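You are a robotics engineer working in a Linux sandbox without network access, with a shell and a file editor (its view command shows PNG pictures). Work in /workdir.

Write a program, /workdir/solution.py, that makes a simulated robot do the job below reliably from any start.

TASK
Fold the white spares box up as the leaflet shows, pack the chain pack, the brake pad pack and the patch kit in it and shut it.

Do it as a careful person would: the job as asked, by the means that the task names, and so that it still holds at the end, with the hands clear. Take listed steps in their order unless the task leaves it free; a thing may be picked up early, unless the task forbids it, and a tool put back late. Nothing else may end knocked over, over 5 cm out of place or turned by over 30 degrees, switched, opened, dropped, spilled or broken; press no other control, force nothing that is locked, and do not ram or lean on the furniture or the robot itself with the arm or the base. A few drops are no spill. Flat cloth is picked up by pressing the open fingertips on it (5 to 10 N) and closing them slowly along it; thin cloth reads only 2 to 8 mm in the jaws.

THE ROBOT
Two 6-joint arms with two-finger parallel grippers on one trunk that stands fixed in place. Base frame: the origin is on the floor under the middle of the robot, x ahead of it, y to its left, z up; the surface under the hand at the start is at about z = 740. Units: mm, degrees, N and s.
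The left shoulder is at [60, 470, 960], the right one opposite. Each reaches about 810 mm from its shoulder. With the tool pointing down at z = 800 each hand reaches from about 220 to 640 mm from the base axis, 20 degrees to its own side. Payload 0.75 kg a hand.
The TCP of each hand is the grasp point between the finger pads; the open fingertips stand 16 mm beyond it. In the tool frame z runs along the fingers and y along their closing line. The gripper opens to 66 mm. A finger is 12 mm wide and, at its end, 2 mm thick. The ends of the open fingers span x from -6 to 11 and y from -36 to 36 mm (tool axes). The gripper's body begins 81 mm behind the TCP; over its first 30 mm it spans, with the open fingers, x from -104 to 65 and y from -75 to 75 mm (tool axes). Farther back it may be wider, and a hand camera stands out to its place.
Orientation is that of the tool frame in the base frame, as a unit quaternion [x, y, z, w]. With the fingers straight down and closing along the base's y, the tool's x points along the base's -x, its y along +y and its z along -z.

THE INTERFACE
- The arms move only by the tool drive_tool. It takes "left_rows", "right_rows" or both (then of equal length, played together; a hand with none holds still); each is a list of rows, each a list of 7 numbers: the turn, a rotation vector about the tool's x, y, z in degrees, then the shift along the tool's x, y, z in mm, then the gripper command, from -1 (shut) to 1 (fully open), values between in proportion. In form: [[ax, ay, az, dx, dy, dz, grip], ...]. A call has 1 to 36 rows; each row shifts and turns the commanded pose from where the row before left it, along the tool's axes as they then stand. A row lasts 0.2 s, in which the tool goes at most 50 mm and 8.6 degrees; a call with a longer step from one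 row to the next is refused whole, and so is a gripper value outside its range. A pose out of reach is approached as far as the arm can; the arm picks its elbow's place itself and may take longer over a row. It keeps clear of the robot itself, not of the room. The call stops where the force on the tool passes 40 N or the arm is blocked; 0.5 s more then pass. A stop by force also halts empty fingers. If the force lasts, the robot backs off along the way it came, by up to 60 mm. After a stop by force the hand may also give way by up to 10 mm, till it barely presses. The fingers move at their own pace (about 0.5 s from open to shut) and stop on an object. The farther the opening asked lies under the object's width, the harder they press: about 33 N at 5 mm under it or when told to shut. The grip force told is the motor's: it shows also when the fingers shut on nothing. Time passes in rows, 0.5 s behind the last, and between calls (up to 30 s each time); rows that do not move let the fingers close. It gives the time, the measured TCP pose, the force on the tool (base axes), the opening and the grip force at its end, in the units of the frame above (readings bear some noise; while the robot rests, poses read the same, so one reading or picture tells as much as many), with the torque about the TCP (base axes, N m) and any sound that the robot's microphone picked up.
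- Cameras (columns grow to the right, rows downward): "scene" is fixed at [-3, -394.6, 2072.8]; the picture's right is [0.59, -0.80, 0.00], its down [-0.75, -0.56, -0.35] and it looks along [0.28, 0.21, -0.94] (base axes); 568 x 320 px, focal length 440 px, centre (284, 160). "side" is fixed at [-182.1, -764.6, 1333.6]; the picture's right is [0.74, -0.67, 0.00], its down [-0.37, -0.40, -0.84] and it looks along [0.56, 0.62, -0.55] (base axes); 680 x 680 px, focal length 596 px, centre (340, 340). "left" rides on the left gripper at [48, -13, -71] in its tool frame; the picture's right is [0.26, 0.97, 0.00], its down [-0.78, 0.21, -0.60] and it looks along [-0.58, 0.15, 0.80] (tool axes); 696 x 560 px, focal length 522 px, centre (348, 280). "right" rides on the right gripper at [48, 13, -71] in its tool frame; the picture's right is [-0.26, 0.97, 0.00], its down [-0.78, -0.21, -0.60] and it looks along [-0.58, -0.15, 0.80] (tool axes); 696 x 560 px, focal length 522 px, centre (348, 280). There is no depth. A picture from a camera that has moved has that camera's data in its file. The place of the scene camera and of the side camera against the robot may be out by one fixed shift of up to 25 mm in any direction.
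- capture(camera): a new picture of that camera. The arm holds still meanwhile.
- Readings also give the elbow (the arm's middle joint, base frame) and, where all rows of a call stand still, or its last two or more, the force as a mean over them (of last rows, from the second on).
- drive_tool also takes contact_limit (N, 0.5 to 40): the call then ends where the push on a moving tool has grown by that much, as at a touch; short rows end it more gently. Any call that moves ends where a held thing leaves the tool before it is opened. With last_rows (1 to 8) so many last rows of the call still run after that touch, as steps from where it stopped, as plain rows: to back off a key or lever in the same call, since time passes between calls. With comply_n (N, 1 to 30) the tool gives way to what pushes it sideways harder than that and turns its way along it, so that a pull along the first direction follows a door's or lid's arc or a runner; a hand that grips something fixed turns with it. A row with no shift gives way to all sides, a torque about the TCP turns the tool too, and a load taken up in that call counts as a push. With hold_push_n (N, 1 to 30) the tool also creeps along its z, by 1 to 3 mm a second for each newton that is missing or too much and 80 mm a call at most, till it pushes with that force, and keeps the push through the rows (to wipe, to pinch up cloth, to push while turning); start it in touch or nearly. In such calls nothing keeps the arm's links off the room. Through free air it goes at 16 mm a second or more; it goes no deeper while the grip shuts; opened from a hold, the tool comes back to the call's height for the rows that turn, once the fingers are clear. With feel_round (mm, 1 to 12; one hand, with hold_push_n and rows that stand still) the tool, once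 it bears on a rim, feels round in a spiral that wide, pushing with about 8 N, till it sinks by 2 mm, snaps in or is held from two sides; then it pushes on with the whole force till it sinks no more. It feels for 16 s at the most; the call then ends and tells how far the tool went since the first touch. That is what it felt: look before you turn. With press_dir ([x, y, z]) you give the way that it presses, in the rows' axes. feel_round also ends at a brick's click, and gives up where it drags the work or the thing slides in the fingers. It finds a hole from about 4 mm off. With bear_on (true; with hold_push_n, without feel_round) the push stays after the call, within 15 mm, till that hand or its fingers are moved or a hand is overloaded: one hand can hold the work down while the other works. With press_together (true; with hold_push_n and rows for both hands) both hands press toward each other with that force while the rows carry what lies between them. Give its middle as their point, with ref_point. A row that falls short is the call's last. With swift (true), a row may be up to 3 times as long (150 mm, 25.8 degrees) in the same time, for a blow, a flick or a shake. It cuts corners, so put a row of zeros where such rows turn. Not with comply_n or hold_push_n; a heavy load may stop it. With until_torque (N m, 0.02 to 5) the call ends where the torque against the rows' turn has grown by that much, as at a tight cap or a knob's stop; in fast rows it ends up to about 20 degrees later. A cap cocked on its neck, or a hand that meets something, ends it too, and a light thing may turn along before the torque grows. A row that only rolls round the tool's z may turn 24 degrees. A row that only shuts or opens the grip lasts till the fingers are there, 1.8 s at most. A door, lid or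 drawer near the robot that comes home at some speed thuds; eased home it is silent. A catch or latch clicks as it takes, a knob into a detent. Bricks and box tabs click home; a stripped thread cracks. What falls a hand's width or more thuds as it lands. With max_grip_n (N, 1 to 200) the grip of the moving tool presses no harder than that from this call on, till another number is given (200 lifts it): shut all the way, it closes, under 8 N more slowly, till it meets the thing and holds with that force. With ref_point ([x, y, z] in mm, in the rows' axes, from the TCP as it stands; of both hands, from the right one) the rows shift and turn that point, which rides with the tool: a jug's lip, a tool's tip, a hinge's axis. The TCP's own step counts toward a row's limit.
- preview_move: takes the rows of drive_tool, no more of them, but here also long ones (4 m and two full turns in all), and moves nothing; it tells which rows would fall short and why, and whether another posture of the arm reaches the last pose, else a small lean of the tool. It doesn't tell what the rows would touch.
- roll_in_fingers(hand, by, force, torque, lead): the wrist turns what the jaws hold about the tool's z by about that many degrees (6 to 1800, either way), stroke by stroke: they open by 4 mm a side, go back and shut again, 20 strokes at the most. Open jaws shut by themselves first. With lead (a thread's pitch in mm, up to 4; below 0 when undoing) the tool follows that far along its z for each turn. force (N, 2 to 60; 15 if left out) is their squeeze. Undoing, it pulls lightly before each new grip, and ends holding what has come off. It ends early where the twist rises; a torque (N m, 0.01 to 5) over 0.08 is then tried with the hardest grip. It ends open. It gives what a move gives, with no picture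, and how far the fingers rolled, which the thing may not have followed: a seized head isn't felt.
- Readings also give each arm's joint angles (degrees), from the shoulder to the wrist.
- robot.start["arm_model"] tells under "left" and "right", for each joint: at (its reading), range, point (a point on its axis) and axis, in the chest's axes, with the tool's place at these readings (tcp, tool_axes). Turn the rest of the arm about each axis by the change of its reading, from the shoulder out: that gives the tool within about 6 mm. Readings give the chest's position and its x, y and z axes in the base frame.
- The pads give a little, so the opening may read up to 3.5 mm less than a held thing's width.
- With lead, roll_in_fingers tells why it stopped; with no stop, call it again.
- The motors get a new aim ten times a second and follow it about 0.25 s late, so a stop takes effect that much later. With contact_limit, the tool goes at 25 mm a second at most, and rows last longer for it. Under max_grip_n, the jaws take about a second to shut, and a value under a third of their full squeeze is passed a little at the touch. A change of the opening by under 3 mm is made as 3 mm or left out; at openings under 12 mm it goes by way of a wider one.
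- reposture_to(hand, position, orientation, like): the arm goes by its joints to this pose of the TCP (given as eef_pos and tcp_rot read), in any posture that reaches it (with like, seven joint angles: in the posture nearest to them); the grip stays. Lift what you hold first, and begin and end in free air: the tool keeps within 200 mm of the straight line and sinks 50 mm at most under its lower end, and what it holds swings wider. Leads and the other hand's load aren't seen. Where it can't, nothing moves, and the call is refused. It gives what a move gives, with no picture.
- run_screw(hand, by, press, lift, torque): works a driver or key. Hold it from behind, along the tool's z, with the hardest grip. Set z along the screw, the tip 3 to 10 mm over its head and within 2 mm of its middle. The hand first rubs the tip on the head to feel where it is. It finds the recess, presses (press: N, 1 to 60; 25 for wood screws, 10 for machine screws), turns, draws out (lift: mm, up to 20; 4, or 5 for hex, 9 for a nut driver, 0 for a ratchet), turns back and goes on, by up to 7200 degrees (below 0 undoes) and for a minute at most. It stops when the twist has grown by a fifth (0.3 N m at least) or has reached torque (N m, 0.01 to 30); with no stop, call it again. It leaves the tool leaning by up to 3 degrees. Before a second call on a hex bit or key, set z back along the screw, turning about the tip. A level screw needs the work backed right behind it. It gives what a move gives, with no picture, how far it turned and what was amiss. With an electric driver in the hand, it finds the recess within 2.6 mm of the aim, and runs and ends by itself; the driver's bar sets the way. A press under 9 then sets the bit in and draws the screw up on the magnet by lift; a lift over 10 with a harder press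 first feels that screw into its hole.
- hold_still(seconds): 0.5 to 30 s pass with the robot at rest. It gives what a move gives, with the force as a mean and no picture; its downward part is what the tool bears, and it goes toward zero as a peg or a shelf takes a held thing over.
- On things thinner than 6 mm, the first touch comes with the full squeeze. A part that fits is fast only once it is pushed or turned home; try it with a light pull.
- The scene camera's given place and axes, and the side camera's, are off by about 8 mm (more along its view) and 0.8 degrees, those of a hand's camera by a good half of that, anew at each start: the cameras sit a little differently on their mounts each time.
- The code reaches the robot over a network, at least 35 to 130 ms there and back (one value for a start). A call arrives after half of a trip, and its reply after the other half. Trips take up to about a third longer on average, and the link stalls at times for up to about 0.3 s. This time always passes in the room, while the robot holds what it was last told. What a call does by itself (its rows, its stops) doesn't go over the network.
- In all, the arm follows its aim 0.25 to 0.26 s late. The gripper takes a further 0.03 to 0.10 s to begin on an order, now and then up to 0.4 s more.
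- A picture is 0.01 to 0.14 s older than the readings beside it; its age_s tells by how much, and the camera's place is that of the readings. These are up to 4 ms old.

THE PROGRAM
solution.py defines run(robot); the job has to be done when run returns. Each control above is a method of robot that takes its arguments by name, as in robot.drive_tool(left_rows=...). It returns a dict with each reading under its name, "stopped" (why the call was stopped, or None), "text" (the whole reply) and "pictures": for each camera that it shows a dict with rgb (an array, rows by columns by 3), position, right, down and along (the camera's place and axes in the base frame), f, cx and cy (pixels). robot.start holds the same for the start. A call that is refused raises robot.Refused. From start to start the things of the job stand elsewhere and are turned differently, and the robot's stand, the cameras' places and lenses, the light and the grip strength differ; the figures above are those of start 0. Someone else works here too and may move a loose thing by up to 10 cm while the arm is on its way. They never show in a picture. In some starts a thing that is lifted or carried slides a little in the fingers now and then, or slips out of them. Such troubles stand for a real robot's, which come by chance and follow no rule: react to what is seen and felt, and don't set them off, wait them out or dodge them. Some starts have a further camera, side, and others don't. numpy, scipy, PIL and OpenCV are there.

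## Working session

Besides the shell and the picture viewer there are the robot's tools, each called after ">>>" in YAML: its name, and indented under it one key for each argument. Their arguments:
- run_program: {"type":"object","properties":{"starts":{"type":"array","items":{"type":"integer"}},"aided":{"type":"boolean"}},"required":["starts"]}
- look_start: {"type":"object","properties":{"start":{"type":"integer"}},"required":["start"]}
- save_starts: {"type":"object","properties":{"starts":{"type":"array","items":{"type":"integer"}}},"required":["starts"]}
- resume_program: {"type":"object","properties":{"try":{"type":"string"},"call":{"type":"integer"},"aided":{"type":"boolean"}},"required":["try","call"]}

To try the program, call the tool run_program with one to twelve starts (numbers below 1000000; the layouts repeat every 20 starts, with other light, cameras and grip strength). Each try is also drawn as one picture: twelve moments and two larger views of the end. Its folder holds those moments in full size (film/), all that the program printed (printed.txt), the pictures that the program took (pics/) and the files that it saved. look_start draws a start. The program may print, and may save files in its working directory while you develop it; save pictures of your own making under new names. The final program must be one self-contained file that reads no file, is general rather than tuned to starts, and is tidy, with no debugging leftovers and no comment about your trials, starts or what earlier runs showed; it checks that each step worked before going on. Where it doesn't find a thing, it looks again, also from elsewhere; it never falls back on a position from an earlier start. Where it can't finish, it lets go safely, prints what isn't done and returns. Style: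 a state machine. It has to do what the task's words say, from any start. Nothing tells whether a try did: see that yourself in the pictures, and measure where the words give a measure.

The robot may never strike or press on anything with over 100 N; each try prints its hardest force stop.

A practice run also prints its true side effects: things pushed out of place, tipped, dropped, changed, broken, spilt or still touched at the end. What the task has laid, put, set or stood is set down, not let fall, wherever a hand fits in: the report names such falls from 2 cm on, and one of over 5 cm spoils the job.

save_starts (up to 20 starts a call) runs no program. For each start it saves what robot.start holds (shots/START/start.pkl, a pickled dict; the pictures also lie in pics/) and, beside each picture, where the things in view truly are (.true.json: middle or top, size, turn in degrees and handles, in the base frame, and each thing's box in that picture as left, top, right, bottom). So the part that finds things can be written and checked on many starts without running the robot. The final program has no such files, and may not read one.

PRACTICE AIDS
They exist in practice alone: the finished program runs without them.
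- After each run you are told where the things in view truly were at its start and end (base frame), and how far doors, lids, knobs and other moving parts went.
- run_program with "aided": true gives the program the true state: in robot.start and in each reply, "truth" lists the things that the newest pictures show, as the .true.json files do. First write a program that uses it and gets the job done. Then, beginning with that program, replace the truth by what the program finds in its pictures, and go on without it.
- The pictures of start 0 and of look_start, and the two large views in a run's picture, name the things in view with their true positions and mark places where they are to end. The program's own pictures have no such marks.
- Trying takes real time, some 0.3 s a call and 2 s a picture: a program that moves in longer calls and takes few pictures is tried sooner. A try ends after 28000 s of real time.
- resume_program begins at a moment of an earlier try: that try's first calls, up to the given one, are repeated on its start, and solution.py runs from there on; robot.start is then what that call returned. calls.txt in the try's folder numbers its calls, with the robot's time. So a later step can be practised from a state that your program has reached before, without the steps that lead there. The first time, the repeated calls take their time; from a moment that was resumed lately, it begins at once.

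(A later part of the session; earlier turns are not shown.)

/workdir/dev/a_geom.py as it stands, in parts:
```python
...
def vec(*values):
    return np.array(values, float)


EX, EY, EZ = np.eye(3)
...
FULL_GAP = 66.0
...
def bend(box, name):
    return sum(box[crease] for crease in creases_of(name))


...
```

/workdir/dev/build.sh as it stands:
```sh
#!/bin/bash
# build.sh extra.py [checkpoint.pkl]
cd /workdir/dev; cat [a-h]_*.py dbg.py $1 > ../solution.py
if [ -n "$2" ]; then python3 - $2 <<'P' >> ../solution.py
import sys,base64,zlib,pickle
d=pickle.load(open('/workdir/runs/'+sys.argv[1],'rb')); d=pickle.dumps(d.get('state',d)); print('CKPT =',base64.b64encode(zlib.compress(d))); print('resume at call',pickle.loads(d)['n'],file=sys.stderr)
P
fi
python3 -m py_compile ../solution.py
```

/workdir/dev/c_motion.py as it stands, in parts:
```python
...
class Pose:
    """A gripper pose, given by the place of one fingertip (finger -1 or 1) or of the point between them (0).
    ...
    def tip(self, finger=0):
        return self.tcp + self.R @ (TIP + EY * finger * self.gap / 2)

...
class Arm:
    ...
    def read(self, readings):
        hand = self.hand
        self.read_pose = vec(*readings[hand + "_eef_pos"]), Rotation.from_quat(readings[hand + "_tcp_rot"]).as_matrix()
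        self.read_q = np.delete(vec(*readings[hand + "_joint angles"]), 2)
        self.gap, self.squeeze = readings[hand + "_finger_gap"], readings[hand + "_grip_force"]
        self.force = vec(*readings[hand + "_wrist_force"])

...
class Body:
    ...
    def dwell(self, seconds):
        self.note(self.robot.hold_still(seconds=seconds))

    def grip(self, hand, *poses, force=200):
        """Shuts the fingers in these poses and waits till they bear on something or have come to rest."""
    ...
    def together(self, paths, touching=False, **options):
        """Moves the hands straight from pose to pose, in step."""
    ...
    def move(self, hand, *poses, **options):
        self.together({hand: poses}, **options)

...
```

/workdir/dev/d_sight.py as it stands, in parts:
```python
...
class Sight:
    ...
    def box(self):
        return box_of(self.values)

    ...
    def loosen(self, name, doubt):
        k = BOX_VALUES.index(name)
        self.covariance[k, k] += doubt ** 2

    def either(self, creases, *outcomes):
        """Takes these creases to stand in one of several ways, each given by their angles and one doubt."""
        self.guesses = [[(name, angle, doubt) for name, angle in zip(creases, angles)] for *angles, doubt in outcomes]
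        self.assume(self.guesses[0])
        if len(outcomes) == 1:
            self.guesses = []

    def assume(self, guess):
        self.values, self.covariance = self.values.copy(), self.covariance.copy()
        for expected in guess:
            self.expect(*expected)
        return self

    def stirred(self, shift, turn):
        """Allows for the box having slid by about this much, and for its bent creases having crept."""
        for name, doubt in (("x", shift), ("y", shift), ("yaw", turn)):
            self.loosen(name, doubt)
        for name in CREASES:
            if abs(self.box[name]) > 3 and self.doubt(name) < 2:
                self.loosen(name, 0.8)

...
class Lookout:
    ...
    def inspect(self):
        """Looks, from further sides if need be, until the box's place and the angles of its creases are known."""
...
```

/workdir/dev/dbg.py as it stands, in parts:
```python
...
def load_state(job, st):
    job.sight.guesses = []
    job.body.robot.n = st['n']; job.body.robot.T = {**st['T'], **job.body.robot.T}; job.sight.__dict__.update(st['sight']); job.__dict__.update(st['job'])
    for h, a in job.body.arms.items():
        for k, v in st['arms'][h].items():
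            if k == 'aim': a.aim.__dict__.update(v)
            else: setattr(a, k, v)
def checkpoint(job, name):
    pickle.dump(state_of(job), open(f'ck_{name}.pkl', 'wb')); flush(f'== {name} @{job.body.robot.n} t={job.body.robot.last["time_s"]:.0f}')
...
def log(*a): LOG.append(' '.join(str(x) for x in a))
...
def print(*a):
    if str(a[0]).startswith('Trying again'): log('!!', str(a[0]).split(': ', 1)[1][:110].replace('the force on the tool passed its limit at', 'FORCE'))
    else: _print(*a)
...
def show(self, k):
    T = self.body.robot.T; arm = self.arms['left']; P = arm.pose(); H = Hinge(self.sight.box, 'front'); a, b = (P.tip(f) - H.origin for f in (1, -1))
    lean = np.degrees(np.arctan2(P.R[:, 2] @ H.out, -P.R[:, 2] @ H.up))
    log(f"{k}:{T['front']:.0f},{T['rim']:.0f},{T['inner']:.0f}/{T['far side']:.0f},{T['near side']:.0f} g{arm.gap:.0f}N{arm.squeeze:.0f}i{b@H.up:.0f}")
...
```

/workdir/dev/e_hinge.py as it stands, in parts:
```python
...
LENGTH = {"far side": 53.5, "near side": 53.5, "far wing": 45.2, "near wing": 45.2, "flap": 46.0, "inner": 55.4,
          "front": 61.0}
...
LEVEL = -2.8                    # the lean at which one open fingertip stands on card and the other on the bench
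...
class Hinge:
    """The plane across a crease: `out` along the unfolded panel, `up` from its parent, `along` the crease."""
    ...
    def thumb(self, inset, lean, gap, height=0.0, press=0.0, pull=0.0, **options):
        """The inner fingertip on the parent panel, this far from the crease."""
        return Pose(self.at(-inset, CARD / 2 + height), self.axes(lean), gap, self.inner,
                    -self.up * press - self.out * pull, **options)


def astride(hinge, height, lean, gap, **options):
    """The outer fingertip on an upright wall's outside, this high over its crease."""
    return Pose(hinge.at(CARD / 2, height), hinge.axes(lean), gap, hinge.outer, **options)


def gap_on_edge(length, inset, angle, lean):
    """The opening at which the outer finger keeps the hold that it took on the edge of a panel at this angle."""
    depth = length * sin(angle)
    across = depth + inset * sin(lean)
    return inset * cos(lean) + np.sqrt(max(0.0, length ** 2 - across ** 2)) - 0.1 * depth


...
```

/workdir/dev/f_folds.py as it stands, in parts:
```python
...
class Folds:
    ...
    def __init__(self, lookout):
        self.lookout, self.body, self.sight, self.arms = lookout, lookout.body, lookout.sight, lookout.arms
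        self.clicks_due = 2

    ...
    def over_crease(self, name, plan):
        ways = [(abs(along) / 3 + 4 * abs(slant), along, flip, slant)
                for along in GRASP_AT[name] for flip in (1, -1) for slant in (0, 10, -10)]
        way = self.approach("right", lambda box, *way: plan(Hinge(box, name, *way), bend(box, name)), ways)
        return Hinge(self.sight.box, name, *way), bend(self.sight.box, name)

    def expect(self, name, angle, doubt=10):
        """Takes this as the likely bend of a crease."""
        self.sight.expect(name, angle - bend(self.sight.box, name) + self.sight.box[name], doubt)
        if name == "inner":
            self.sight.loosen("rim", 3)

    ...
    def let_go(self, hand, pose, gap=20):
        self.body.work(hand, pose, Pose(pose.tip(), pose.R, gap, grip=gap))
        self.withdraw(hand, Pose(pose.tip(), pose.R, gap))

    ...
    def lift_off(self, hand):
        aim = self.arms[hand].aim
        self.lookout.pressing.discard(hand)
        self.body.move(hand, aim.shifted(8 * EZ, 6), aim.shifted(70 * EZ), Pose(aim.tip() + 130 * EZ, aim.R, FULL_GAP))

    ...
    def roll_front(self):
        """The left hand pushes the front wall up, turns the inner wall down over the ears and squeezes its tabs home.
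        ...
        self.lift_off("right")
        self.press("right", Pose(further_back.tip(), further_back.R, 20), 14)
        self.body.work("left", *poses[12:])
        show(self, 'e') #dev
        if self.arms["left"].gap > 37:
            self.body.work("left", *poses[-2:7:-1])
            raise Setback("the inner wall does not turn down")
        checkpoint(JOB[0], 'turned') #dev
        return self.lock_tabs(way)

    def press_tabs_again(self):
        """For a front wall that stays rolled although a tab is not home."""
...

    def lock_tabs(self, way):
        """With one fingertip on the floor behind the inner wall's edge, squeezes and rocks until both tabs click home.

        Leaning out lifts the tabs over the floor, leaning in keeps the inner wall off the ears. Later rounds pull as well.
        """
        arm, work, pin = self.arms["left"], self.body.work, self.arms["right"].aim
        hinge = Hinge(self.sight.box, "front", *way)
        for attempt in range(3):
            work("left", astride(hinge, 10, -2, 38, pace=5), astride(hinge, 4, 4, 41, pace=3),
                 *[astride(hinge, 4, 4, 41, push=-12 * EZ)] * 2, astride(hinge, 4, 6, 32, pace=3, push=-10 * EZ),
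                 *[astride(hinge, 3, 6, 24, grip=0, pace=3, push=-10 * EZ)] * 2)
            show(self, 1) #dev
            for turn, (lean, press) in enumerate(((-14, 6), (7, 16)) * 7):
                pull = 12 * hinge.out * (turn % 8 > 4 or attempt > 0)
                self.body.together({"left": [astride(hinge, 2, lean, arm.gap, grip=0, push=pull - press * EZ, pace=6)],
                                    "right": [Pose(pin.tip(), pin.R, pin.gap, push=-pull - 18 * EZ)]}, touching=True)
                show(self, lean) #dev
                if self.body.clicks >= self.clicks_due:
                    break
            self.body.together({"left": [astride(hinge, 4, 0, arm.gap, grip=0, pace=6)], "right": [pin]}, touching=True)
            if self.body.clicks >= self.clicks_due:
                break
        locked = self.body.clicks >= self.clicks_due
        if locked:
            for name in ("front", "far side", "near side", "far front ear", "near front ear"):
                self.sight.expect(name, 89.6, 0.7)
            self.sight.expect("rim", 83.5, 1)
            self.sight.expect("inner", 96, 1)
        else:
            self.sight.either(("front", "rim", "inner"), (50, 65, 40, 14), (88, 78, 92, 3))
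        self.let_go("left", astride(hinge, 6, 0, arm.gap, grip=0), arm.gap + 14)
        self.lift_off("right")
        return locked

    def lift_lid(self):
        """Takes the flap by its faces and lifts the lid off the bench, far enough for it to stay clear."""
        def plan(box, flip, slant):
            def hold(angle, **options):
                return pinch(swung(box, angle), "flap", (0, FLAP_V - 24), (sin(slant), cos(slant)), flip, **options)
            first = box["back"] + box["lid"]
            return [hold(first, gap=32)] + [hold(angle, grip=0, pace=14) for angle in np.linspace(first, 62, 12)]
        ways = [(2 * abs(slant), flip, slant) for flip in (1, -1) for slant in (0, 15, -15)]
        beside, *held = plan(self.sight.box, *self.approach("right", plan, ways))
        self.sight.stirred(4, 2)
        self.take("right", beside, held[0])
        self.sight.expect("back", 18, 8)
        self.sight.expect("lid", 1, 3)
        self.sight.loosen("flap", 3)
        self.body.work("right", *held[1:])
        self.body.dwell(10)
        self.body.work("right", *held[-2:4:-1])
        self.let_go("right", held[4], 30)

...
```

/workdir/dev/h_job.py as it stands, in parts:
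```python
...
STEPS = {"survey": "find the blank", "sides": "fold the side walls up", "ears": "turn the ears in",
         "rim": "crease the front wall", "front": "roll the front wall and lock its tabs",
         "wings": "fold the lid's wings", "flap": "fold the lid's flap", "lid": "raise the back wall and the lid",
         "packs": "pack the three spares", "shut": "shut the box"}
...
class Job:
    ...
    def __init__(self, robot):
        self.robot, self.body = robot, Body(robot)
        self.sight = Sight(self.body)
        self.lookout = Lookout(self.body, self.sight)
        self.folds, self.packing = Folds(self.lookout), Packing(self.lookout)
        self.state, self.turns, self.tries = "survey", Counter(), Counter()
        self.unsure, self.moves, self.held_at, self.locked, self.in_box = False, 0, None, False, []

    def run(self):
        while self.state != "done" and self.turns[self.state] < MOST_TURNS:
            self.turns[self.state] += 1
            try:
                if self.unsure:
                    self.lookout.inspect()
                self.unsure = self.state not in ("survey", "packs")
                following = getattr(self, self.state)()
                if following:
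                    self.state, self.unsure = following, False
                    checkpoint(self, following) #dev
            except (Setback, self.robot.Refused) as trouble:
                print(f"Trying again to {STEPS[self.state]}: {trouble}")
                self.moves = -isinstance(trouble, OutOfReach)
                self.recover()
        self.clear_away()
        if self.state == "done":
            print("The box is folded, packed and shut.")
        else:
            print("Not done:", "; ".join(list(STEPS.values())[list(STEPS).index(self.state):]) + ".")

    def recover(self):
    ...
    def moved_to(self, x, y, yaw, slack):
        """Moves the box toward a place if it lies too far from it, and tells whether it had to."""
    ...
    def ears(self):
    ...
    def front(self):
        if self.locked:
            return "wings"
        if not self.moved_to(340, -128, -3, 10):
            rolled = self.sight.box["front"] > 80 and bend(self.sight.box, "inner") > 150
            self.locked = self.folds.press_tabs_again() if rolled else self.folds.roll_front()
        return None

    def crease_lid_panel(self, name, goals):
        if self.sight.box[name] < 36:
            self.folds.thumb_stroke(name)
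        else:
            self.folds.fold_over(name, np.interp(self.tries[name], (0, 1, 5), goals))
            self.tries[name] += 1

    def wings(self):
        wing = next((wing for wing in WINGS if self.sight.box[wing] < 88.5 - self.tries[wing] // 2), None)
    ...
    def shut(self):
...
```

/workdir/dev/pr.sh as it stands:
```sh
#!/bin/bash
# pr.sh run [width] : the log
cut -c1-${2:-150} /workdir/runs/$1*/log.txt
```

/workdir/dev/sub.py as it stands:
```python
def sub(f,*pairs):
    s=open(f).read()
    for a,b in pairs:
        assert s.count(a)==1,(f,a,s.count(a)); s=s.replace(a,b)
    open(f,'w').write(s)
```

```bash
cd /workdir/dev; ./pr.sh 089_start12 95 | cut -d'|' -f1 | awk '{printf "%s; ", $0} END{print ""}' | sed -E 's/  +/ /g; s/\/g[0-9]+\/N[0-9]+\/A-?[0-9]+\/F-?[0-9]*//g'; echo; ./pr.sh 089_start16 95 | cut -d'|' -f1 | awk '{printf "%s; ", $0} END{print ""}' | sed -E 's/  +/ /g; s/\/g[0-9]+\/N[0-9]+\/A-?[0-9]+\/F-?[0-9]*//g'; grep -h 'squarely' ../runs/089_start17/log.txt | cut -c150-420
```

```text
== sides @21 t=45 <14l x+11 >; 26 shove front > x=391 y=-229 ; 36 thumb FS > s3F20 0; 45 thumb FS > x=381 s3F19 0; 54 thumb FS > x=377 FS=3 s3F22 3; 63 thumb FS > x=370 y=-234 FS=6 s2F18 6; 72 thumb FS > x=360 s2F17 7; 79 shove lid > x=381 y=-229 ; 88 thumb FS > x=370 s1F18 8; 97 thumb FS > x=360 FS=10 s1F24 10; 104 shove front > x=383 y=-223 ; 113 thumb FS > x=371 FS=20 s1F23 50; 122 thumb FS > x=356 FS=32 s2F25 67; 129 shove lid > x=386 ; 138 thumb FS > x=382 FS=58 s10F28 116; 149 pinch FS > y=-228 FS=89 FBE=-16 FFE=-16 ; 160 carry > x=390 ; 169 thumb NS > x=401 NS=18 s3F19 18; 178 thumb NS > x=409 NS=34 s2F15 74; 187 thumb NS > x=416 NS=62 s11F19 123; 195 carry > x=404 ; 206 pinch NS > NS=89 NBE=-15 NFE=-14 149; == ears @208 t=435; 214 carry > x=367 y=-247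 ; 233 fold_ FFE > FFE=90 151 <234r FFE+8 >; 251 fold_ NFE > x=361 yaw=-2 NFE=88 149; 261 fold_ FBE > FBE=94 ; 274 fold_ NBE > NBE=93 ; == rim @278 t=638; 287 thumb inner > y=-251 s-0F15 -0,0,-0; 296 thumb inner > y=-257 yaw=0 s2F14 -0,0,-0; 305 thumb inner > y=-265 s3F15 -0,0,0; 314 thumb inner > y=-271 s2F15 -0,0,0; 323 thumb inner > yaw=4 inner=12 s2F15 -0,11,37; 337 lever > y=-276 rim=38 inner=15 ; 346 carry > y=-258 yaw=1 ; 360 lever > front=5 rim=80 ; 370 thumb front > y=-269 front=16 s7F27 44,94,15; 379 thumb front > y=-281 yaw=5 front=28 s10F22 64,82,15; == front @381 t=864; 387 carry > x=332 y=-135 yaw=-3 ; == turned @404 t=910 a:69,81,15/89,88 g66N0i90 [ 3. 6. -3.] b:78,82,30/90,90 g47N4i50 (slip) (; 417 roll_ > front=90 rim=83 inner=96 ; == wings @420 t=944; 426 carry > x=390 y=-141 yaw=-16 ; 437 thumb FW > FW=3 s-1F23 3; 446 thumb FW > x=385 y=-136 yaw=-19 s-1F21 4; 455 thumb FW > yaw=-21 FW=7 s0F24 7; 464 thumb FW > x=380 y=-128 s-1F22 7; 473 thumb FW > yaw=-25 s-3F22 7; 481 carry > x=389 y=-138 yaw=-21 ; 490 thumb FW > yaw=-23 s-1F24 7; 499 thumb FW > y=-129 yaw=-25 s-1F23 7; 507 carry > y=-138 yaw=-22 ; 516 thumb FW > y=-133 yaw=-24 FW=16 s-1F28 16; 524 carry > y=-137 yaw=-22 ; 533 thumb FW > x=382 y=-129 yaw=-24 FW=29 s2F22 64; 541 carry > x=388 y=-137 yaw=-20 ; 550 thumb FW > FW=57 s5F27 116; 558 fold_ FW > x=383 FW=96 a40 pk160 161; 566 carry > x=392 y=-142 yaw=1 ; 576 thumb NW > NW=23 s3F31 54; 585 thumb NW > x=396 NW=46 s3F27 92; 593 fold_ NW > NW=82 a32 pk150 139; 601 fold_ NW > NW=96 a50 pk163 161; == flap @603 t=1315; 610 thumb flap > x=402 y=-128 flap=13 s4F25 13; 618 carry > x=375 y=-141 ; 627 thumb flap > y=-122 flap=27 s7F26 61; 637 thumb flap > x=381 y=-115 flap=62 s12F25 120; 645 fold_ flap > flap=79 a43 pk132 134; == lid @647 t=1410; 653 carry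 > x=340 y=-124 yaw=-3 ; 670 lift_ > back=22 ; 682 raise > back=42 90,13,78/y-123 [-2. -0.]; 684 > ; == packs @687 t=1515; == shut @738 t=1583 chl1.18 [8. 6. 0.] 0 chl1.16 [8. 6. 0.] 1 err [ 0.8 -0.1 -0.1] g51.7 chr0.9; 755 shut_ > back=88 lid=93 flap=87 ; == done @759 t=1661; x=343 y=-123 yaw=-2 back=88 NS=90 NBE=90 front=90 FS=90 FBE=90 lid=93 NFE=90 rim=83 NW=95 FFE=9; 

== sides @21 t=48; 28 thumb FS > x=373 y=-236 yaw=2 s2F20 0; 37 thumb FS > s1F24 0; 46 thumb FS > x=366 s2F20 0; 53 shove front > x=387 y=-223 ; 62 thumb FS > s3F18 2; 71 thumb FS > x=381 s2F14 2; 80 thumb FS > x=376 FS=2 s4F17 2; 89 thumb FS > FS=6 s3F21 6; 98 thumb FS > x=364 y=-228 s3F19 8; 107 thumb FS > x=356 yaw=-0 FS=21 s2F18 50; 114 shove front > x=381 y=-223 ; 123 thumb FS > x=370 yaw=-3 FS=33 s2F24 68; 132 thumb FS > FS=60 s10F27 118; 143 pinch FS > y=-228 FBE=-14 FS=89 FFE=-14 149; 151 carry > x=396 ; 160 thumb NS > x=402 NS=14 s1F31 14; 169 thumb NS > x=413 NS=29 s1F27 61; 177 carry > x=398 ; 186 thumb NS > x=404 NS=60 s11F15 114; 198 pinch NS > NBE=-13 NS=88 NFE=-13 ; == ears @201 t=443; 207 carry > x=364 y=-250 ; 226 fold_ FFE > FFE=89 150; 243 fold_ NFE > NFE=89 150; 253 fold_ FBE > FBE=95 159; 263 fold_ NBE > NBE=93 158; == rim @265 t=636; 273 thumb inner > y=-257 yaw=1 inner=12 s2F18 -0,-0,12; 287 lever > inner=14 rim=41 ; 302 lever > rim=78 ; 312 thumb front > y=-268 yaw=3 s8F28 4,105,17; 321 thumb front > y=-278 front=16 s8F27 42,98,14 <323lr rim-13 >; 329 carry > y=-264 ; 338 thumb front > y=-274 front=31 s9F21 69,78,14; == front @340 t=815; 346 carry > x=332 y=-135 yaw=-3 ; == turned @362 t=861 a:71,78,14/89,88 g66N0i89 [ 4. 5. -4.] b:79,88,21/90,90 g48N1i49 e:89,97,; 371 roll_ > front=90 inner=96 rim=83 ; == wings @374 t=887; 380 carry > x=392 y=-146 yaw=-17 ; 391 thumb FW > s1F15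 0; 400 thumb FW > s-1F18 0; 409 thumb FW > s-1F19 1; 418 thumb FW > FW=4 s-2F24 4; 427 thumb FW > s-0F17 5; 436 thumb FW > yaw=-20 s-2F19 5; 445 thumb FW > x=386 FW=6 s0F19 6; 454 thumb FW > yaw=-23 s-1F18 8; 462 carry > yaw=-21 ; 471 thumb FW > s0F12 8; 480 thumb FW > y=-140 yaw=-25 FW=11 s-2F24 11; 488 carry > yaw=-21 ; 497 thumb FW > x=381 s0F14 12; 506 thumb FW > y=-135 yaw=-25 s-1F21 12; 514 carry > x=390 yaw=-20 ; 523 thumb FW > yaw=-23 FW=21 s-0F26 21; 532 thumb FW > x=385 yaw=-26 FW=31 s2F20 68; 540 carry > x=391 yaw=-21 ; 549 thumb FW > FW=65 s11F23 127; 557 fold_ FW > FW=94 a45 pk160 157; 565 carry > y=-141 yaw=-0 ; 573 carry > yaw=2 ; 582 thumb NW > !! stopped in row 6 (right hand): FORCE 42 N (the readings are from after th; 591 thumb NW > x=398 NW=22 s3F22 47; 600 thumb NW > x=403 yaw=5 NW=53 s5F28 103; 608 fold_ NW > y=-136 NW=85 a37 pk150 143; 616 fold_ NW > NW=97 a50 pk163 162 <618lr NW-5 >; == flap @618 t=1382; 624 carry > x=376 yaw=0 ; 633 thumb flap > flap=14 s3F28 14; 642 thumb flap > y=-120 flap=32 s4F26 65; 652 thumb flap > flap=68 s13F27 134; 660 fold_ flap > flap=77 a47 pk132 131; == lid @662 t=1480; 668 carry > x=344 y=-125 yaw=-3 ; 685 lift_ > back=21 ; 694 raise > back=42 91,13,76/y-125 [-3. -1.]; 696 > ; == packs @699 t=1587; == shut @750 t=1662 chl1.00 [7. 9. 0.] 1 chl1.07 [6. 8. 0.] 1 <711r NW-6 > err [1.1 0.2 0.8] g5; 767 shut_ > x=338 y=-107 FBE=90 back=88 lid=93 flap=86 inner=91 rim=88 ; == done @771 t=1742; x=338 y=-107 yaw=-4 FBE=90 back=88 FS=90 FW=93 lid=93 NBE=90 FFE=90 front=90 NS=90 NW=96 flap=8; 
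.] 1 err [ 1.1  0.8 -1.6] g46.9 brr1.29 [2. 2. 0.] -0 pal1.15 [-1.  0.  0.] 0 pal1.18 [-1.  0.  0.] 0 g0.8N0 !! the patch kit is not squarely between the fingers
```

```bash
cd /workdir/dev; cat > /tmp/e.py <<'E'
from sub import sub
import re
s=open('f_folds.py').read()
a=s.index('    def lock_tabs(self, way):'); b=s.index('    def lift_lid(self):')
s=s[:a]+'''    def lock_tabs(self, way):
        """With one fingertip on the floor behind the inner wall's edge, squeezes and rocks until both tabs click home.

        Leaning out lifts the tabs over the floor, leaning in keeps the inner wall off the ears. Later rounds pull as well.
        """
        arm, work, pin = self.arms["left"], self.body.work, self.arms["right"].aim
        hinge = Hinge(self.sight.box, "front", *way)
        try:
            for attempt in range(3):
                work("left", astride(hinge, 10, -2, 38, pace=5), astride(hinge, 4, 4, 41, pace=3),
                     *[astride(hinge, 4, 4, 41, push=-12 * EZ)] * 2, astride(hinge, 4, 6, 32, pace=3, push=-10 * EZ),
                     *[astride(hinge, 3, 6, 24, grip=0, pace=3, push=-10 * EZ)] * 2)
                show(self, 1) #dev
                for turn, (lean, press) in enumerate(((-14, 6), (7, 16)) * 7):
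                    pull = 12 * hinge.out * (turn % 8 > 4 or attempt > 0)
                    self.body.together({"left": [astride(hinge, 2, lean, arm.gap, grip=0, push=pull - press * EZ, pace=6)],
                                        "right": [Pose(pin.tip(), pin.R, pin.gap, push=-pull - 18 * EZ)]}, touching=True)
                    show(self, lean) #dev
                    if self.tabs_home():
                        break
                self.body.together({"left": [astride(hinge, 4, 0, arm.gap, grip=0, pace=6)], "right": [pin]}, touching=True)
                if self.tabs_home():
                    break
        finally:
            if self.tabs_home():
                self.sight.assume([(name, 89.6, 0.7) for name in ("front", "far side", "near side", "far front ear", "near front ear")]
                                  + [("rim", 83.5, 1), ("inner", 96, 1)])
            else:
                self.sight.either(("front", "rim", "inner"), (50, 65, 40, 14), (88, 78, 92, 3))
        self.let_go("left", astride(hinge, 6, 0, arm.gap, grip=0), arm.gap + 14)
        self.lift_off("right")

    def tabs_home(self):
        return self.body.clicks >= self.clicks_due

'''+s[b:]
s=s.replace('return self.lock_tabs(way)','self.lock_tabs(way)').replace('self.clicks_due = 2','self.clicks_due = np.inf')
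open('f_folds.py','w').write(s)
sub('h_job.py', ('''        if self.locked:
            return "wings"
        if not self.moved_to(340, -128, -3, 10):
            rolled = self.sight.box["front"] > 80 and bend(self.sight.box, "inner") > 150
            self.locked = self.folds.press_tabs_again() if rolled else self.folds.roll_front()
        return None
''','''        rolled = self.sight.box["front"] > 80 and bend(self.sight.box, "inner") > 150
        if self.folds.tabs_home() or (rolled and self.tries["tabs"] >= 2):
            return "wings"
        if self.moved_to(340, -128, -3, 10):
            return None
        if rolled:
            self.tries["tabs"] += 1
            self.folds.press_tabs_again()
        else:
            self.folds.roll_front()
        return None
'''),
('''self.unsure, self.moves, self.held_at, self.locked, self.in_box = False, 0, None, False, []''','''self.unsure, self.moves, self.held_at, self.in_box = False, 0, None, []'''),
('''        if self.state == "done":
            print("The box is folded, packed and shut.")
        else:
            print("Not done:", "; ".join(list(STEPS.values())[list(STEPS).index(self.state):]) + ".")
''','''        if self.state != "done":
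            print("Not done:", "; ".join(list(STEPS.values())[list(STEPS).index(self.state):]) + ".")
        elif not self.folds.tabs_home():
            print("The box is folded, packed and shut, but a tab of its front wall was not heard to click home.")
        else:
            print("The box is folded, packed and shut.")
'''))
sub('dbg.py', ("    job.sight.guesses = []\n", "    job.sight.guesses = []\n    if st['job']['state'] in list(STEPS)[5:]: job.folds.clicks_due = 0\n"))
E
PYTHONPATH=. python3 /tmp/e.py
cat > z.py <<'E'
STOP='done'
def stroke(job, name, inset0=11, press=22, force=12, pull=0, level=LEVEL, fine=True, top=44, bite=9, most=10):
    self = job.folds; arm, work, length = self.arms["right"], self.body.work, LENGTH[name]
    hinge, angle = self.over_crease(name, lambda h, _: [h.thumb(8, LEVEL, FULL_GAP), h.thumb(8, top, 40)])
    inset = min(FULL_GAP - 4.5 - gap_on_edge(length, 0, angle, 0), inset0 + angle / 3)
    gap = gap_on_edge(length, inset, angle, level); wide = min(FULL_GAP, gap + 5 + angle / 8)
    self.sight.stirred(8, 2); self.sight.loosen(name, 12)
    T = self.body.robot.T; o0 = vec(T['x'], T['y'], 0)
    def w(tag):
        P = arm.pose(); d, e = P.tip(hinge.inner) - hinge.origin, P.tip(hinge.outer) - hinge.origin
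        log(f"{tag}:{T[name]:.0f} g{arm.gap:.1f} N{arm.squeeze:.0f} A{d@hinge.out:.0f},{d@hinge.up:.1f} O{e@hinge.up:.1f} F{arm.force@hinge.out:.0f},{arm.force[2]:.0f} b{(vec(T['x'], T['y'], 0)-o0)@hinge.out:.0f};")
    self.body.move("right", hinge.thumb(inset, level, wide, 22), hinge.thumb(inset, level, wide, 10, pace=12), hinge.thumb(inset, level, wide, 6, pace=6))
    w('air')
    work("right", hinge.thumb(inset, level, wide, pace=4), hinge.thumb(inset, level, wide, press=press)); w('down')
    press += np.clip(27 - arm.force[2], -8, most)
    self.body.grip("right", *(hinge.thumb(inset, level, gap, press=press, pull=pull, grip=g) for g in (wide, gap - 14)), force=force); w('nip')
    slid = gap - arm.gap
    leans = np.r_[np.linspace(level, 14, 7)[1:], np.linspace(14, top, 6)[1:]]
    poses = [hinge.thumb(inset, lean, g, press=press - lean / 6, pull=pull, grip=max(0, g - bite)) for lean in leans for g in [gap_on_edge(length, inset, angle, lean) - slid]]
    if fine:
        for lean, pose in zip(leans, poses): work("right", pose); w(f'{lean:.0f}')
    else: work("right", *poses); w('top')
    self.expect(name, 15, 12)
    work("right", hinge.thumb(inset, top, arm.gap, press=5, grip=arm.gap),
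         *(hinge.thumb(inset, top - 10 * t, arm.gap + (FULL_GAP - arm.gap) * t, press=4) for t in (0.25, 0.5, 0.75, 1, 1)),
         hinge.thumb(inset, top - 15, FULL_GAP, 15), hinge.thumb(inset, 5, FULL_GAP, 60), hinge.thumb(inset, 5, FULL_GAP, 150), max_grip_n=200)
    w('end'); job.lookout.inspect()
def begin(job):
    while job.moved_to(400, -140, -18, 25): job.lookout.inspect()
    checkpoint(job, 'fw')
    stroke(job, 'far wing')
    return True
E
./build.sh z.py 089_start16/ck_wings.pkl
```

```text
resume at call 374
```

>>> resume_program:
  try: "089_start16"
  call: 374
  aided: true

```text
start 16: the program ran to its end; ended at 936 s after 29 calls; force stops 0; side effects: none; picture: runs/090_start16/film.png
truly, at the start (base frame, mm): white spares box middle [375.0, -236.0, 741.0], turned -178.0 degrees; chain pack middle [466.0, 63.0, 759.0], turned -94.0 degrees; white spares box inside top [375.0, -237.0, 743.0], turned -178.0 degrees; brake pad pack middle [379.0, 71.0, 758.0], turned -97.0 degrees; patch kit middle [294.0, 79.0, 758.0], turned -101.0 degrees; white spares box left back ear middle [502.0, -338.0, 741.0], turned to 0.0 degrees (shut 90.0, open 0.0); white spares box back wall middle [379.0, -344.0, 741.0], turned to -0.0 degrees (shut 90.0, open 0.0); white spares box left side middle [498.0, -231.0, 741.0], turned to 0.0 degrees (shut 90.0, open 0.0); spares board middle [379.0, 71.0, 744.0], turned -95.0 degrees; white spares box left lid wing middle [496.0, -446.0, 741.0], turned to 0.0 degrees (shut 90.0, open 0.0); white spares box lid middle [383.0, -447.0, 741.0], turned to 0.0 degrees (shut 90.0, open 0.0); box leaflet middle [693.0, -220.0, 873.0], turned -89.0 degrees; white spares box right back ear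 middle [256.0, -348.0, 741.0], turned to 0.0 degrees (shut 90.0, open 0.0); white spares box left front ear middle [494.0, -123.0, 741.0], turned to -0.0 degrees (shut 90.0, open 0.0); white spares box front wall middle [371.0, -127.0, 741.0], turned to -0.0 degrees (shut 90.0, open 0.0); white spares box right side middle [252.0, -240.0, 741.0], turned to 0.0 degrees (shut 90.0, open 0.0)
truly, at the end (base frame, mm): white spares box middle [389.0, -144.0, 742.0], turned 162.0 degrees; chain pack middle [466.0, 63.0, 759.0], turned -94.0 degrees; white spares box inside top [389.0, -146.0, 743.0], turned 162.0 degrees; brake pad pack middle [379.0, 71.0, 758.0], turned -97.0 degrees; patch kit middle [294.0, 79.0, 758.0], turned -101.0 degrees; white spares box left lid wing middle [431.0, -383.0, 742.0], turned to 0.1 degrees (shut 90.0, open 0.0); white spares box lid middle [325.0, -345.0, 741.0], turned to 0.0 degrees (shut 90.0, open 0.0); white spares box left back ear middle [430.0, -237.0, 768.0], turned to 93.9 degrees (shut 90.0, open 0.0); white spares box lid flap middle [295.0, -439.0, 742.0], turned to 0.1 degrees (shut 90.0, open 0.0); white spares box back wall middle [356.0, -247.0, 742.0], turned to -0.0 degrees (shut 90.0, open 0.0); white spares box left side middle [481.0, -174.0, 768.0], turned to 89.5 degrees (shut 90.0, open 0.0); white spares box right back ear middle [301.0, -197.0, 768.0], turned to 92.5 degrees (shut 90.0, open 0.0); white spares box right lid wing middle [217.0, -314.0, 742.0], turned to 0.6 degrees (shut 90.0, open 0.0); spares board middle [379.0, 71.0, 744.0], turned -95.0 degrees; box leaflet middle [693.0, -220.0, 873.0], turned -89.0 degrees; white spares box left front ear middle [477.0, -90.0, 768.0], turned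 to 89.6 degrees (shut 90.0, open 0.0)
truly, parts that move: white spares box left back ear turns from 90 (shut) to 0 (open) degrees: 0 at the start, -30.2 to 158.9 on the way, 93.9 at the end; white spares box back wall turns from 90 (shut) to 0 (open) degrees: -0 at the start, -1.1 to 0.1 on the way, -0 at the end; white spares box left side turns from 90 (shut) to 0 (open) degrees: 0 at the start, 0 to 148.7 on the way, 89.5 at the end; white spares box left lid wing turns from 90 (shut) to 0 (open) degrees: 0 at the start, 0 to 14 on the way, 0.1 at the end; white spares box lid turns from 90 (shut) to 0 (open) degrees: 0 at the start, 0 to 0.2 on the way, 0 at the end; white spares box right back ear turns from 90 (shut) to 0 (open) degrees: 0 at the start, -27.8 to 157.5 on the way, 92.5 at the end; white spares box left front ear turns from 90 (shut) to 0 (open) degrees: -0 at the start, -29.8 to 150.4 on the way, 89.6 at the end; white spares box front wall turns from 90 (shut) to 0 (open) degrees: -0 at the start, -2 to 90.5 on the way, 89.5 at the end
```

```bash
cd /workdir/dev; ./pr.sh 090 900 | tr ';' '\n'
```

```text
380 carry  > x=390 y=-143 yaw=-17 |
== fw @383 t=900
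401  >   air:0 g60.8 N0 A-9,5.9 O2.7 F1,2 b0
 down:0 g60.6 N0 A-10,1.1 O-1.6 F1,27 b0
 nip:1 g55.0 N10 A-9,1.2 O-1.0 F4,13 b0
 0:4 g54.9 N13 A-9,1.3 O1.7 F5,14 b0
 3:7 g54.7 N12 A-10,1.2 O4.1 F5,14 b0
 6:10 g54.6 N12 A-9,1.5 O6.8 F5,12 b0
 8:14 g54.3 N11 A-10,1.1 O9.1 F6,13 b0
 11:0 g45.8 N0 A-8,1.1 O10.0 F3,12 b-0
 14:0 g45.8 N0 A-8,1.4 O12.3 F4,10 b-0
 20:0 g45.4 N0 A-7,2.0 O17.3 F7,9 b-0
 26:0 g45.2 N0 A-7,1.9 O21.6 F5,8 b-0
 32:0 g45.5 N0 A-8,2.6 O26.5 F2,8 b-0
 38:0 g40.6 N0 A-8,2.7 O27.7 F-4,25 b0
 44:0 g40.3 N0 A-7,3.0 O30.9 F-3,22 b0
 end:0 g66.0 N0 A-9,152.1 O157.8 F-1,-3 b-1

x=389 y=-144 yaw=-18 FBE=94 FS=90 NBE=92 FFE=90 front=90 NS=89 inner=96 rim=83 NFE=90
```

```bash
cd /workdir/dev; python3 - <<'E'
s=open('z.py').read(); a=s.index('def begin(job)')
open('z.py','w').write(s[:a]+'''def begin(job):
    stroke(job, 'far wing', force=20, inset0=15)
    return True
''')
E
./build.sh z.py 090_start16/ck_fw.pkl
```

```text
resume at call 383
```

>>> resume_program:
  try: "090_start16"
  call: 383
  aided: true

```text
start 16: the program ran to its end; ended at 935 s after 20 calls; force stops 0; side effects: none; picture: runs/091_start16/film.png
truly, at the start (base frame, mm): white spares box middle [375.0, -236.0, 741.0], turned -178.0 degrees; chain pack middle [466.0, 63.0, 759.0], turned -94.0 degrees; white spares box inside top [375.0, -237.0, 743.0], turned -178.0 degrees; brake pad pack middle [379.0, 71.0, 758.0], turned -97.0 degrees; patch kit middle [294.0, 79.0, 758.0], turned -101.0 degrees; white spares box left back ear middle [502.0, -338.0, 741.0], turned to 0.0 degrees (shut 90.0, open 0.0); white spares box back wall middle [379.0, -344.0, 741.0], turned to -0.0 degrees (shut 90.0, open 0.0); white spares box left side middle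 [498.0, -231.0, 741.0], turned to 0.0 degrees (shut 90.0, open 0.0); spares board middle [379.0, 71.0, 744.0], turned -95.0 degrees; white spares box left lid wing middle [496.0, -446.0, 741.0], turned to 0.0 degrees (shut 90.0, open 0.0); white spares box lid middle [383.0, -447.0, 741.0], turned to 0.0 degrees (shut 90.0, open 0.0); box leaflet middle [693.0, -220.0, 873.0], turned -89.0 degrees; white spares box right back ear middle [256.0, -348.0, 741.0], turned to 0.0 degrees (shut 90.0, open 0.0); white spares box left front ear middle [494.0, -123.0, 741.0], turned to -0.0 degrees (shut 90.0, open 0.0); white spares box front wall middle [371.0, -127.0, 741.0], turned to -0.0 degrees (shut 90.0, open 0.0); white spares box right side middle [252.0, -240.0, 741.0], turned to 0.0 degrees (shut 90.0, open 0.0)
truly, at the end (base frame, mm): white spares box middle [383.0, -141.0, 742.0], turned 161.0 degrees; chain pack middle [466.0, 63.0, 759.0], turned -94.0 degrees; white spares box inside top [383.0, -142.0, 743.0], turned 161.0 degrees; brake pad pack middle [379.0, 71.0, 758.0], turned -97.0 degrees; patch kit middle [294.0, 79.0, 758.0], turned -101.0 degrees; white spares box left lid wing middle [420.0, -380.0, 742.0], turned to 0.9 degrees (shut 90.0, open 0.0); white spares box lid middle [315.0, -341.0, 741.0], turned to 0.0 degrees (shut 90.0, open 0.0); white spares box left back ear middle [422.0, -235.0, 768.0], turned to 93.9 degrees (shut 90.0, open 0.0); white spares box lid flap middle [283.0, -434.0, 742.0], turned to 0.1 degrees (shut 90.0, open 0.0); white spares box back wall middle [348.0, -243.0, 742.0], turned to -0.0 degrees (shut 90.0, open 0.0); white spares box left side middle [475.0, -172.0, 768.0], turned to 89.5 degrees (shut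 90.0, open 0.0); white spares box right back ear middle [294.0, -192.0, 768.0], turned to 92.5 degrees (shut 90.0, open 0.0); white spares box right lid wing middle [207.0, -307.0, 742.0], turned to 0.6 degrees (shut 90.0, open 0.0); spares board middle [379.0, 71.0, 744.0], turned -95.0 degrees; box leaflet middle [693.0, -220.0, 873.0], turned -89.0 degrees; white spares box left front ear middle [472.0, -88.0, 768.0], turned to 89.6 degrees (shut 90.0, open 0.0)
truly, parts that move: white spares box left back ear turns from 90 (shut) to 0 (open) degrees: 0 at the start, 0 to 93.9 on the way, 93.9 at the end; white spares box back wall turns from 90 (shut) to 0 (open) degrees: -0 at the start, -0.1 to -0 on the way, -0 at the end; white spares box left side turns from 90 (shut) to 0 (open) degrees: 0 at the start, 0 to 89.6 on the way, 89.5 at the end; white spares box left lid wing turns from 90 (shut) to 0 (open) degrees: 0 at the start, 0 to 16.6 on the way, 0.9 at the end; white spares box lid turns from 90 (shut) to 0 (open) degrees: 0 at the start, 0 to 0.1 on the way, 0 at the end; white spares box right back ear turns from 90 (shut) to 0 (open) degrees: 0 at the start, 0 to 92.5 on the way, 92.5 at the end; white spares box left front ear turns from 90 (shut) to 0 (open) degrees: -0 at the start, -0 to 89.6 on the way, 89.6 at the end; white spares box front wall turns from 90 (shut) to 0 (open) degrees: -0 at the start, -0 to 89.5 on the way, 89.5 at the end
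```

```bash
cd /workdir/dev; ./pr.sh 091 900 | tr ';' '\n' | head -16
```

```text
401  > x=383  air:0 g66.0 N0 A-15,7.1 O3.8 F1,2 b0
 down:0 g65.1 N0 A-14,0.7 O-2.3 F-4,27 b0
 nip:2 g50.6 N12 A-6,0.7 O-1.1 F3,12 b0
 0:5 g45.4 N10 A-5,0.9 O1.8 F9,10 b-2
 3:7 g44.9 N10 A-6,0.6 O3.2 F9,10 b-3
 6:10 g44.9 N9 A-6,0.9 O5.5 F9,12 b-3
 8:12 g44.7 N8 A-7,1.4 O8.2 F8,11 b-4
 11:15 g44.5 N8 A-8,1.3 O9.9 F8,10 b-5
 14:17 g43.9 N6 A-9,1.4 O12.0 F8,11 b-6
 20:1 g40.2 N0 A-9,1.4 O14.9 F6,10 b-6
 26:1 g40.0 N0 A-11,2.0 O19.4 F6,5 b-7
 32:1 g39.9 N0 A-11,2.6 O24.0 F3,12 b-7
 38:1 g34.8 N0 A-11,2.3 O23.5 F-2,23 b-7
 44:1 g34.5 N0 A-11,2.7 O26.6 F-3,25 b-7
 end:1 g65.9 N0 A-16,151.8 O157.4 F-1,-3 b-7
```

```bash
cd /workdir/dev; python3 - <<'E'
s=open('z.py').read(); a=s.index('def begin(job)')
s=s[:a].replace('bite=9, most=10)','bite=9, most=10, firm=12, more=0)').replace("press=press - lean / 6, pull=pull, grip=max(0, g - bite)","press=press - lean / 6 + more * np.clip((lean - level) / 5, 0, 1), pull=pull, grip=max(0, g - bite)")
s=s.replace('''for lean, pose in zip(leans, poses): work("right", pose); w(f'{lean:.0f}')''','''for k, (lean, pose) in enumerate(zip(leans, poses)): work("right", pose, max_grip_n=force if k < 2 else firm); w(f'{lean:.0f}')''')
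s=s.replace('''else: work("right", *poses); w('top')''','''else: work("right", *poses[:2]); w('3'); work("right", *poses[2:], max_grip_n=firm); w('top')''')
open('z.py','w').write(s+'''def begin(job):
    stroke(job, 'far wing', force=10, inset0=13, firm=19, bite=14, more=6)
    return True
''')
E
./build.sh z.py 090_start16/ck_fw.pkl
```

```text
resume at call 383
```

>>> resume_program:
  try: "090_start16"
  call: 383
  aided: true

```text
start 16: the program ran to its end; ended at 936 s after 20 calls; force stops 0; side effects: none; picture: runs/092_start16/film.png
truly, at the start (base frame, mm): white spares box middle [375.0, -236.0, 741.0], turned -178.0 degrees; chain pack middle [466.0, 63.0, 759.0], turned -94.0 degrees; white spares box inside top [375.0, -237.0, 743.0], turned -178.0 degrees; brake pad pack middle [379.0, 71.0, 758.0], turned -97.0 degrees; patch kit middle [294.0, 79.0, 758.0], turned -101.0 degrees; white spares box left back ear middle [502.0, -338.0, 741.0], turned to 0.0 degrees (shut 90.0, open 0.0); white spares box back wall middle [379.0, -344.0, 741.0], turned to -0.0 degrees (shut 90.0, open 0.0); white spares box left side middle [498.0, -231.0, 741.0], turned to 0.0 degrees (shut 90.0, open 0.0); spares board middle [379.0, 71.0, 744.0], turned -95.0 degrees; white spares box left lid wing middle [496.0, -446.0, 741.0], turned to 0.0 degrees (shut 90.0, open 0.0); white spares box lid middle [383.0, -447.0, 741.0], turned to 0.0 degrees (shut 90.0, open 0.0); box leaflet middle [693.0, -220.0, 873.0], turned -89.0 degrees; white spares box right back ear middle [256.0, -348.0, 741.0], turned to 0.0 degrees (shut 90.0, open 0.0); white spares box left front ear middle [494.0, -123.0, 741.0], turned to -0.0 degrees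 (shut 90.0, open 0.0); white spares box front wall middle [371.0, -127.0, 741.0], turned to -0.0 degrees (shut 90.0, open 0.0); white spares box right side middle [252.0, -240.0, 741.0], turned to 0.0 degrees (shut 90.0, open 0.0)
truly, at the end (base frame, mm): white spares box middle [388.0, -144.0, 742.0], turned 162.0 degrees; chain pack middle [466.0, 63.0, 759.0], turned -94.0 degrees; white spares box inside top [387.0, -145.0, 743.0], turned 162.0 degrees; brake pad pack middle [379.0, 71.0, 758.0], turned -97.0 degrees; patch kit middle [294.0, 79.0, 758.0], turned -101.0 degrees; white spares box left lid wing middle [429.0, -382.0, 742.0], turned to 2.2 degrees (shut 90.0, open 0.0); white spares box lid middle [323.0, -344.0, 741.0], turned to 0.0 degrees (shut 90.0, open 0.0); white spares box left back ear middle [429.0, -237.0, 768.0], turned to 93.9 degrees (shut 90.0, open 0.0); white spares box lid flap middle [292.0, -438.0, 742.0], turned to 0.1 degrees (shut 90.0, open 0.0); white spares box back wall middle [355.0, -247.0, 742.0], turned to -0.0 degrees (shut 90.0, open 0.0); white spares box left side middle [480.0, -173.0, 768.0], turned to 89.5 degrees (shut 90.0, open 0.0); white spares box right back ear middle [300.0, -196.0, 768.0], turned to 92.5 degrees (shut 90.0, open 0.0); white spares box right lid wing middle [215.0, -313.0, 742.0], turned to 0.6 degrees (shut 90.0, open 0.0); spares board middle [379.0, 71.0, 744.0], turned -95.0 degrees; box leaflet middle [693.0, -220.0, 873.0], turned -89.0 degrees; white spares box left front ear middle [476.0, -90.0, 768.0], turned to 89.6 degrees (shut 90.0, open 0.0)
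truly, parts that move: white spares box left back ear turns from 90 (shut) to 0 (open) degrees: 0 at the start, 0 to 93.9 on the way, 93.9 at the end; white spares box back wall turns from 90 (shut) to 0 (open) degrees: -0 at the start, -0 to -0 on the way, -0 at the end; white spares box left side turns from 90 (shut) to 0 (open) degrees: 0 at the start, 0 to 89.5 on the way, 89.5 at the end; white spares box left lid wing turns from 90 (shut) to 0 (open) degrees: 0 at the start, 0 to 14.6 on the way, 2.2 at the end; white spares box lid turns from 90 (shut) to 0 (open) degrees: 0 at the start, 0 to 0 on the way, 0 at the end; white spares box right back ear turns from 90 (shut) to 0 (open) degrees: 0 at the start, 0 to 92.5 on the way, 92.5 at the end; white spares box left front ear turns from 90 (shut) to 0 (open) degrees: -0 at the start, -0 to 89.6 on the way, 89.6 at the end; white spares box front wall turns from 90 (shut) to 0 (open) degrees: -0 at the start, -0 to 89.5 on the way, 89.5 at the end
```

```bash
cd /workdir/dev; ./pr.sh 092 900 | tr ';' '\n' | head -16
```

```text
401  >   air:0 g63.1 N0 A-12,6.7 O3.4 F1,2 b0
 down:0 g62.1 N0 A-12,0.6 O-2.3 F0,27 b0
 nip:1 g56.4 N10 A-11,0.9 O-1.2 F4,13 b0
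 0:4 g56.3 N10 A-11,0.8 O1.0 F6,15 b0
 3:7 g56.2 N10 A-11,0.7 O3.3 F5,18 b0
 6:11 g55.9 N15 A-11,1.2 O6.9 F4,18 b0
 8:15 g55.6 N14 A-11,1.4 O9.6 F6,17 b0
 11:2 g41.6 N0 A-9,1.2 O9.0 F4,16 b-0
 14:2 g41.5 N0 A-9,1.0 O10.6 F3,14 b-0
 20:2 g41.1 N0 A-8,1.7 O15.3 F5,11 b-0
 26:2 g40.7 N0 A-7,2.4 O20.1 F6,10 b-0
 32:2 g41.0 N0 A-9,2.5 O23.8 F5,10 b-1
 38:2 g36.7 N0 A-8,2.5 O24.9 F-3,27 b-1
 44:2 g36.3 N0 A-9,2.7 O27.6 F0,24 b-1
 end:2 g65.7 N0 A-12,151.6 O157.4 F-0,-2 b-2
```

```bash
cd /workdir/dev; python3 - <<'E'
s=open('z.py').read(); a=s.index('def begin(job)')
s=s[:a].replace('firm=12, more=0)','firm=12, more=0, pauses={})')
s=s.replace('''w(f'{lean:.0f}')''','''w(f'{lean:.0f}'); (self.body.dwell(pauses[k]), w('dw')) if k in pauses else 0''')
open('z.py','w').write(s+'''def begin(job):
    stroke(job, 'far wing', force=12, inset0=13, firm=16, bite=14, more=6, pauses={2: 8, 3: 8, 4: 5, 5: 5, 6: 5})
    stroke(job, 'far wing', force=12, inset0=11)
    return True
''')
E
./build.sh z.py 090_start16/ck_fw.pkl
```

```text
resume at call 383
```

>>> resume_program:
  try: "090_start16"
  call: 383
  aided: true

```text
start 16: the program ran to its end; ended at 998 s after 44 calls; force stops 0; side effects: none; picture: runs/093_start16/film.png
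truly, at the start (base frame, mm): white spares box middle [375.0, -236.0, 741.0], turned -178.0 degrees; chain pack middle [466.0, 63.0, 759.0], turned -94.0 degrees; white spares box inside top [375.0, -237.0, 743.0], turned -178.0 degrees; brake pad pack middle [379.0, 71.0, 758.0], turned -97.0 degrees; patch kit middle [294.0, 79.0, 758.0], turned -101.0 degrees; white spares box left back ear middle [502.0, -338.0, 741.0], turned to 0.0 degrees (shut 90.0, open 0.0); white spares box back wall middle [379.0, -344.0, 741.0], turned to -0.0 degrees (shut 90.0, open 0.0); white spares box left side middle [498.0, -231.0, 741.0], turned to 0.0 degrees (shut 90.0, open 0.0); spares board middle [379.0, 71.0, 744.0], turned -95.0 degrees; white spares box left lid wing middle [496.0, -446.0, 741.0], turned to 0.0 degrees (shut 90.0, open 0.0); white spares box lid middle [383.0, -447.0, 741.0], turned to 0.0 degrees (shut 90.0, open 0.0); box leaflet middle [693.0, -220.0, 873.0], turned -89.0 degrees; white spares box right back ear middle [256.0, -348.0, 741.0], turned to 0.0 degrees (shut 90.0, open 0.0); white spares box left front ear middle [494.0, -123.0, 741.0], turned to -0.0 degrees (shut 90.0, open 0.0); white spares box front wall middle [371.0, -127.0, 741.0], turned to -0.0 degrees (shut 90.0, open 0.0); white spares box right side middle [252.0, -240.0, 741.0], turned to 0.0 degrees (shut 90.0, open 0.0)
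truly, at the end (base frame, mm): white spares box middle [385.0, -143.0, 742.0], turned 161.0 degrees; chain pack middle [466.0, 63.0, 759.0], turned -94.0 degrees; white spares box inside top [385.0, -144.0, 743.0], turned 161.0 degrees; brake pad pack middle [379.0, 71.0, 758.0], turned -97.0 degrees; patch kit middle [294.0, 79.0, 758.0], turned -101.0 degrees; white spares box left lid wing middle [422.0, -382.0, 743.0], turned to 4.8 degrees (shut 90.0, open 0.0); white spares box lid middle [317.0, -343.0, 741.0], turned to 0.0 degrees (shut 90.0, open 0.0); white spares box left back ear middle [424.0, -237.0, 768.0], turned to 93.9 degrees (shut 90.0, open 0.0); white spares box lid flap middle [285.0, -436.0, 742.0], turned to 0.1 degrees (shut 90.0, open 0.0); white spares box back wall middle [350.0, -245.0, 742.0], turned to -0.0 degrees (shut 90.0, open 0.0); white spares box left side middle [477.0, -174.0, 768.0], turned to 89.4 degrees (shut 90.0, open 0.0); white spares box right back ear middle [296.0, -194.0, 768.0], turned to 92.5 degrees (shut 90.0, open 0.0); white spares box right lid wing middle [209.0, -309.0, 742.0], turned to 0.6 degrees (shut 90.0, open 0.0); spares board middle [379.0, 71.0, 744.0], turned -95.0 degrees; box leaflet middle [693.0, -220.0, 873.0], turned -89.0 degrees; white spares box left front ear middle [474.0, -91.0, 768.0], turned to 89.6 degrees (shut 90.0, open 0.0)
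truly, parts that move: white spares box left back ear turns from 90 (shut) to 0 (open) degrees: 0 at the start, 0 to 93.9 on the way, 93.9 at the end; white spares box back wall turns from 90 (shut) to 0 (open) degrees: -0 at the start, -0 to -0 on the way, -0 at the end; white spares box left side turns from 90 (shut) to 0 (open) degrees: 0 at the start, 0 to 89.5 on the way, 89.4 at the end; white spares box left lid wing turns from 90 (shut) to 0 (open) degrees: 0 at the start, 0 to 19.5 on the way, 4.8 at the end; white spares box lid turns from 90 (shut) to 0 (open) degrees: 0 at the start, 0 to 0 on the way, 0 at the end; white spares box right back ear turns from 90 (shut) to 0 (open) degrees: 0 at the start, 0 to 92.5 on the way, 92.5 at the end; white spares box left front ear turns from 90 (shut) to 0 (open) degrees: -0 at the start, -0 to 89.6 on the way, 89.6 at the end; white spares box front wall turns from 90 (shut) to 0 (open) degrees: -0 at the start, -0 to 89.5 on the way, 89.5 at the end
```

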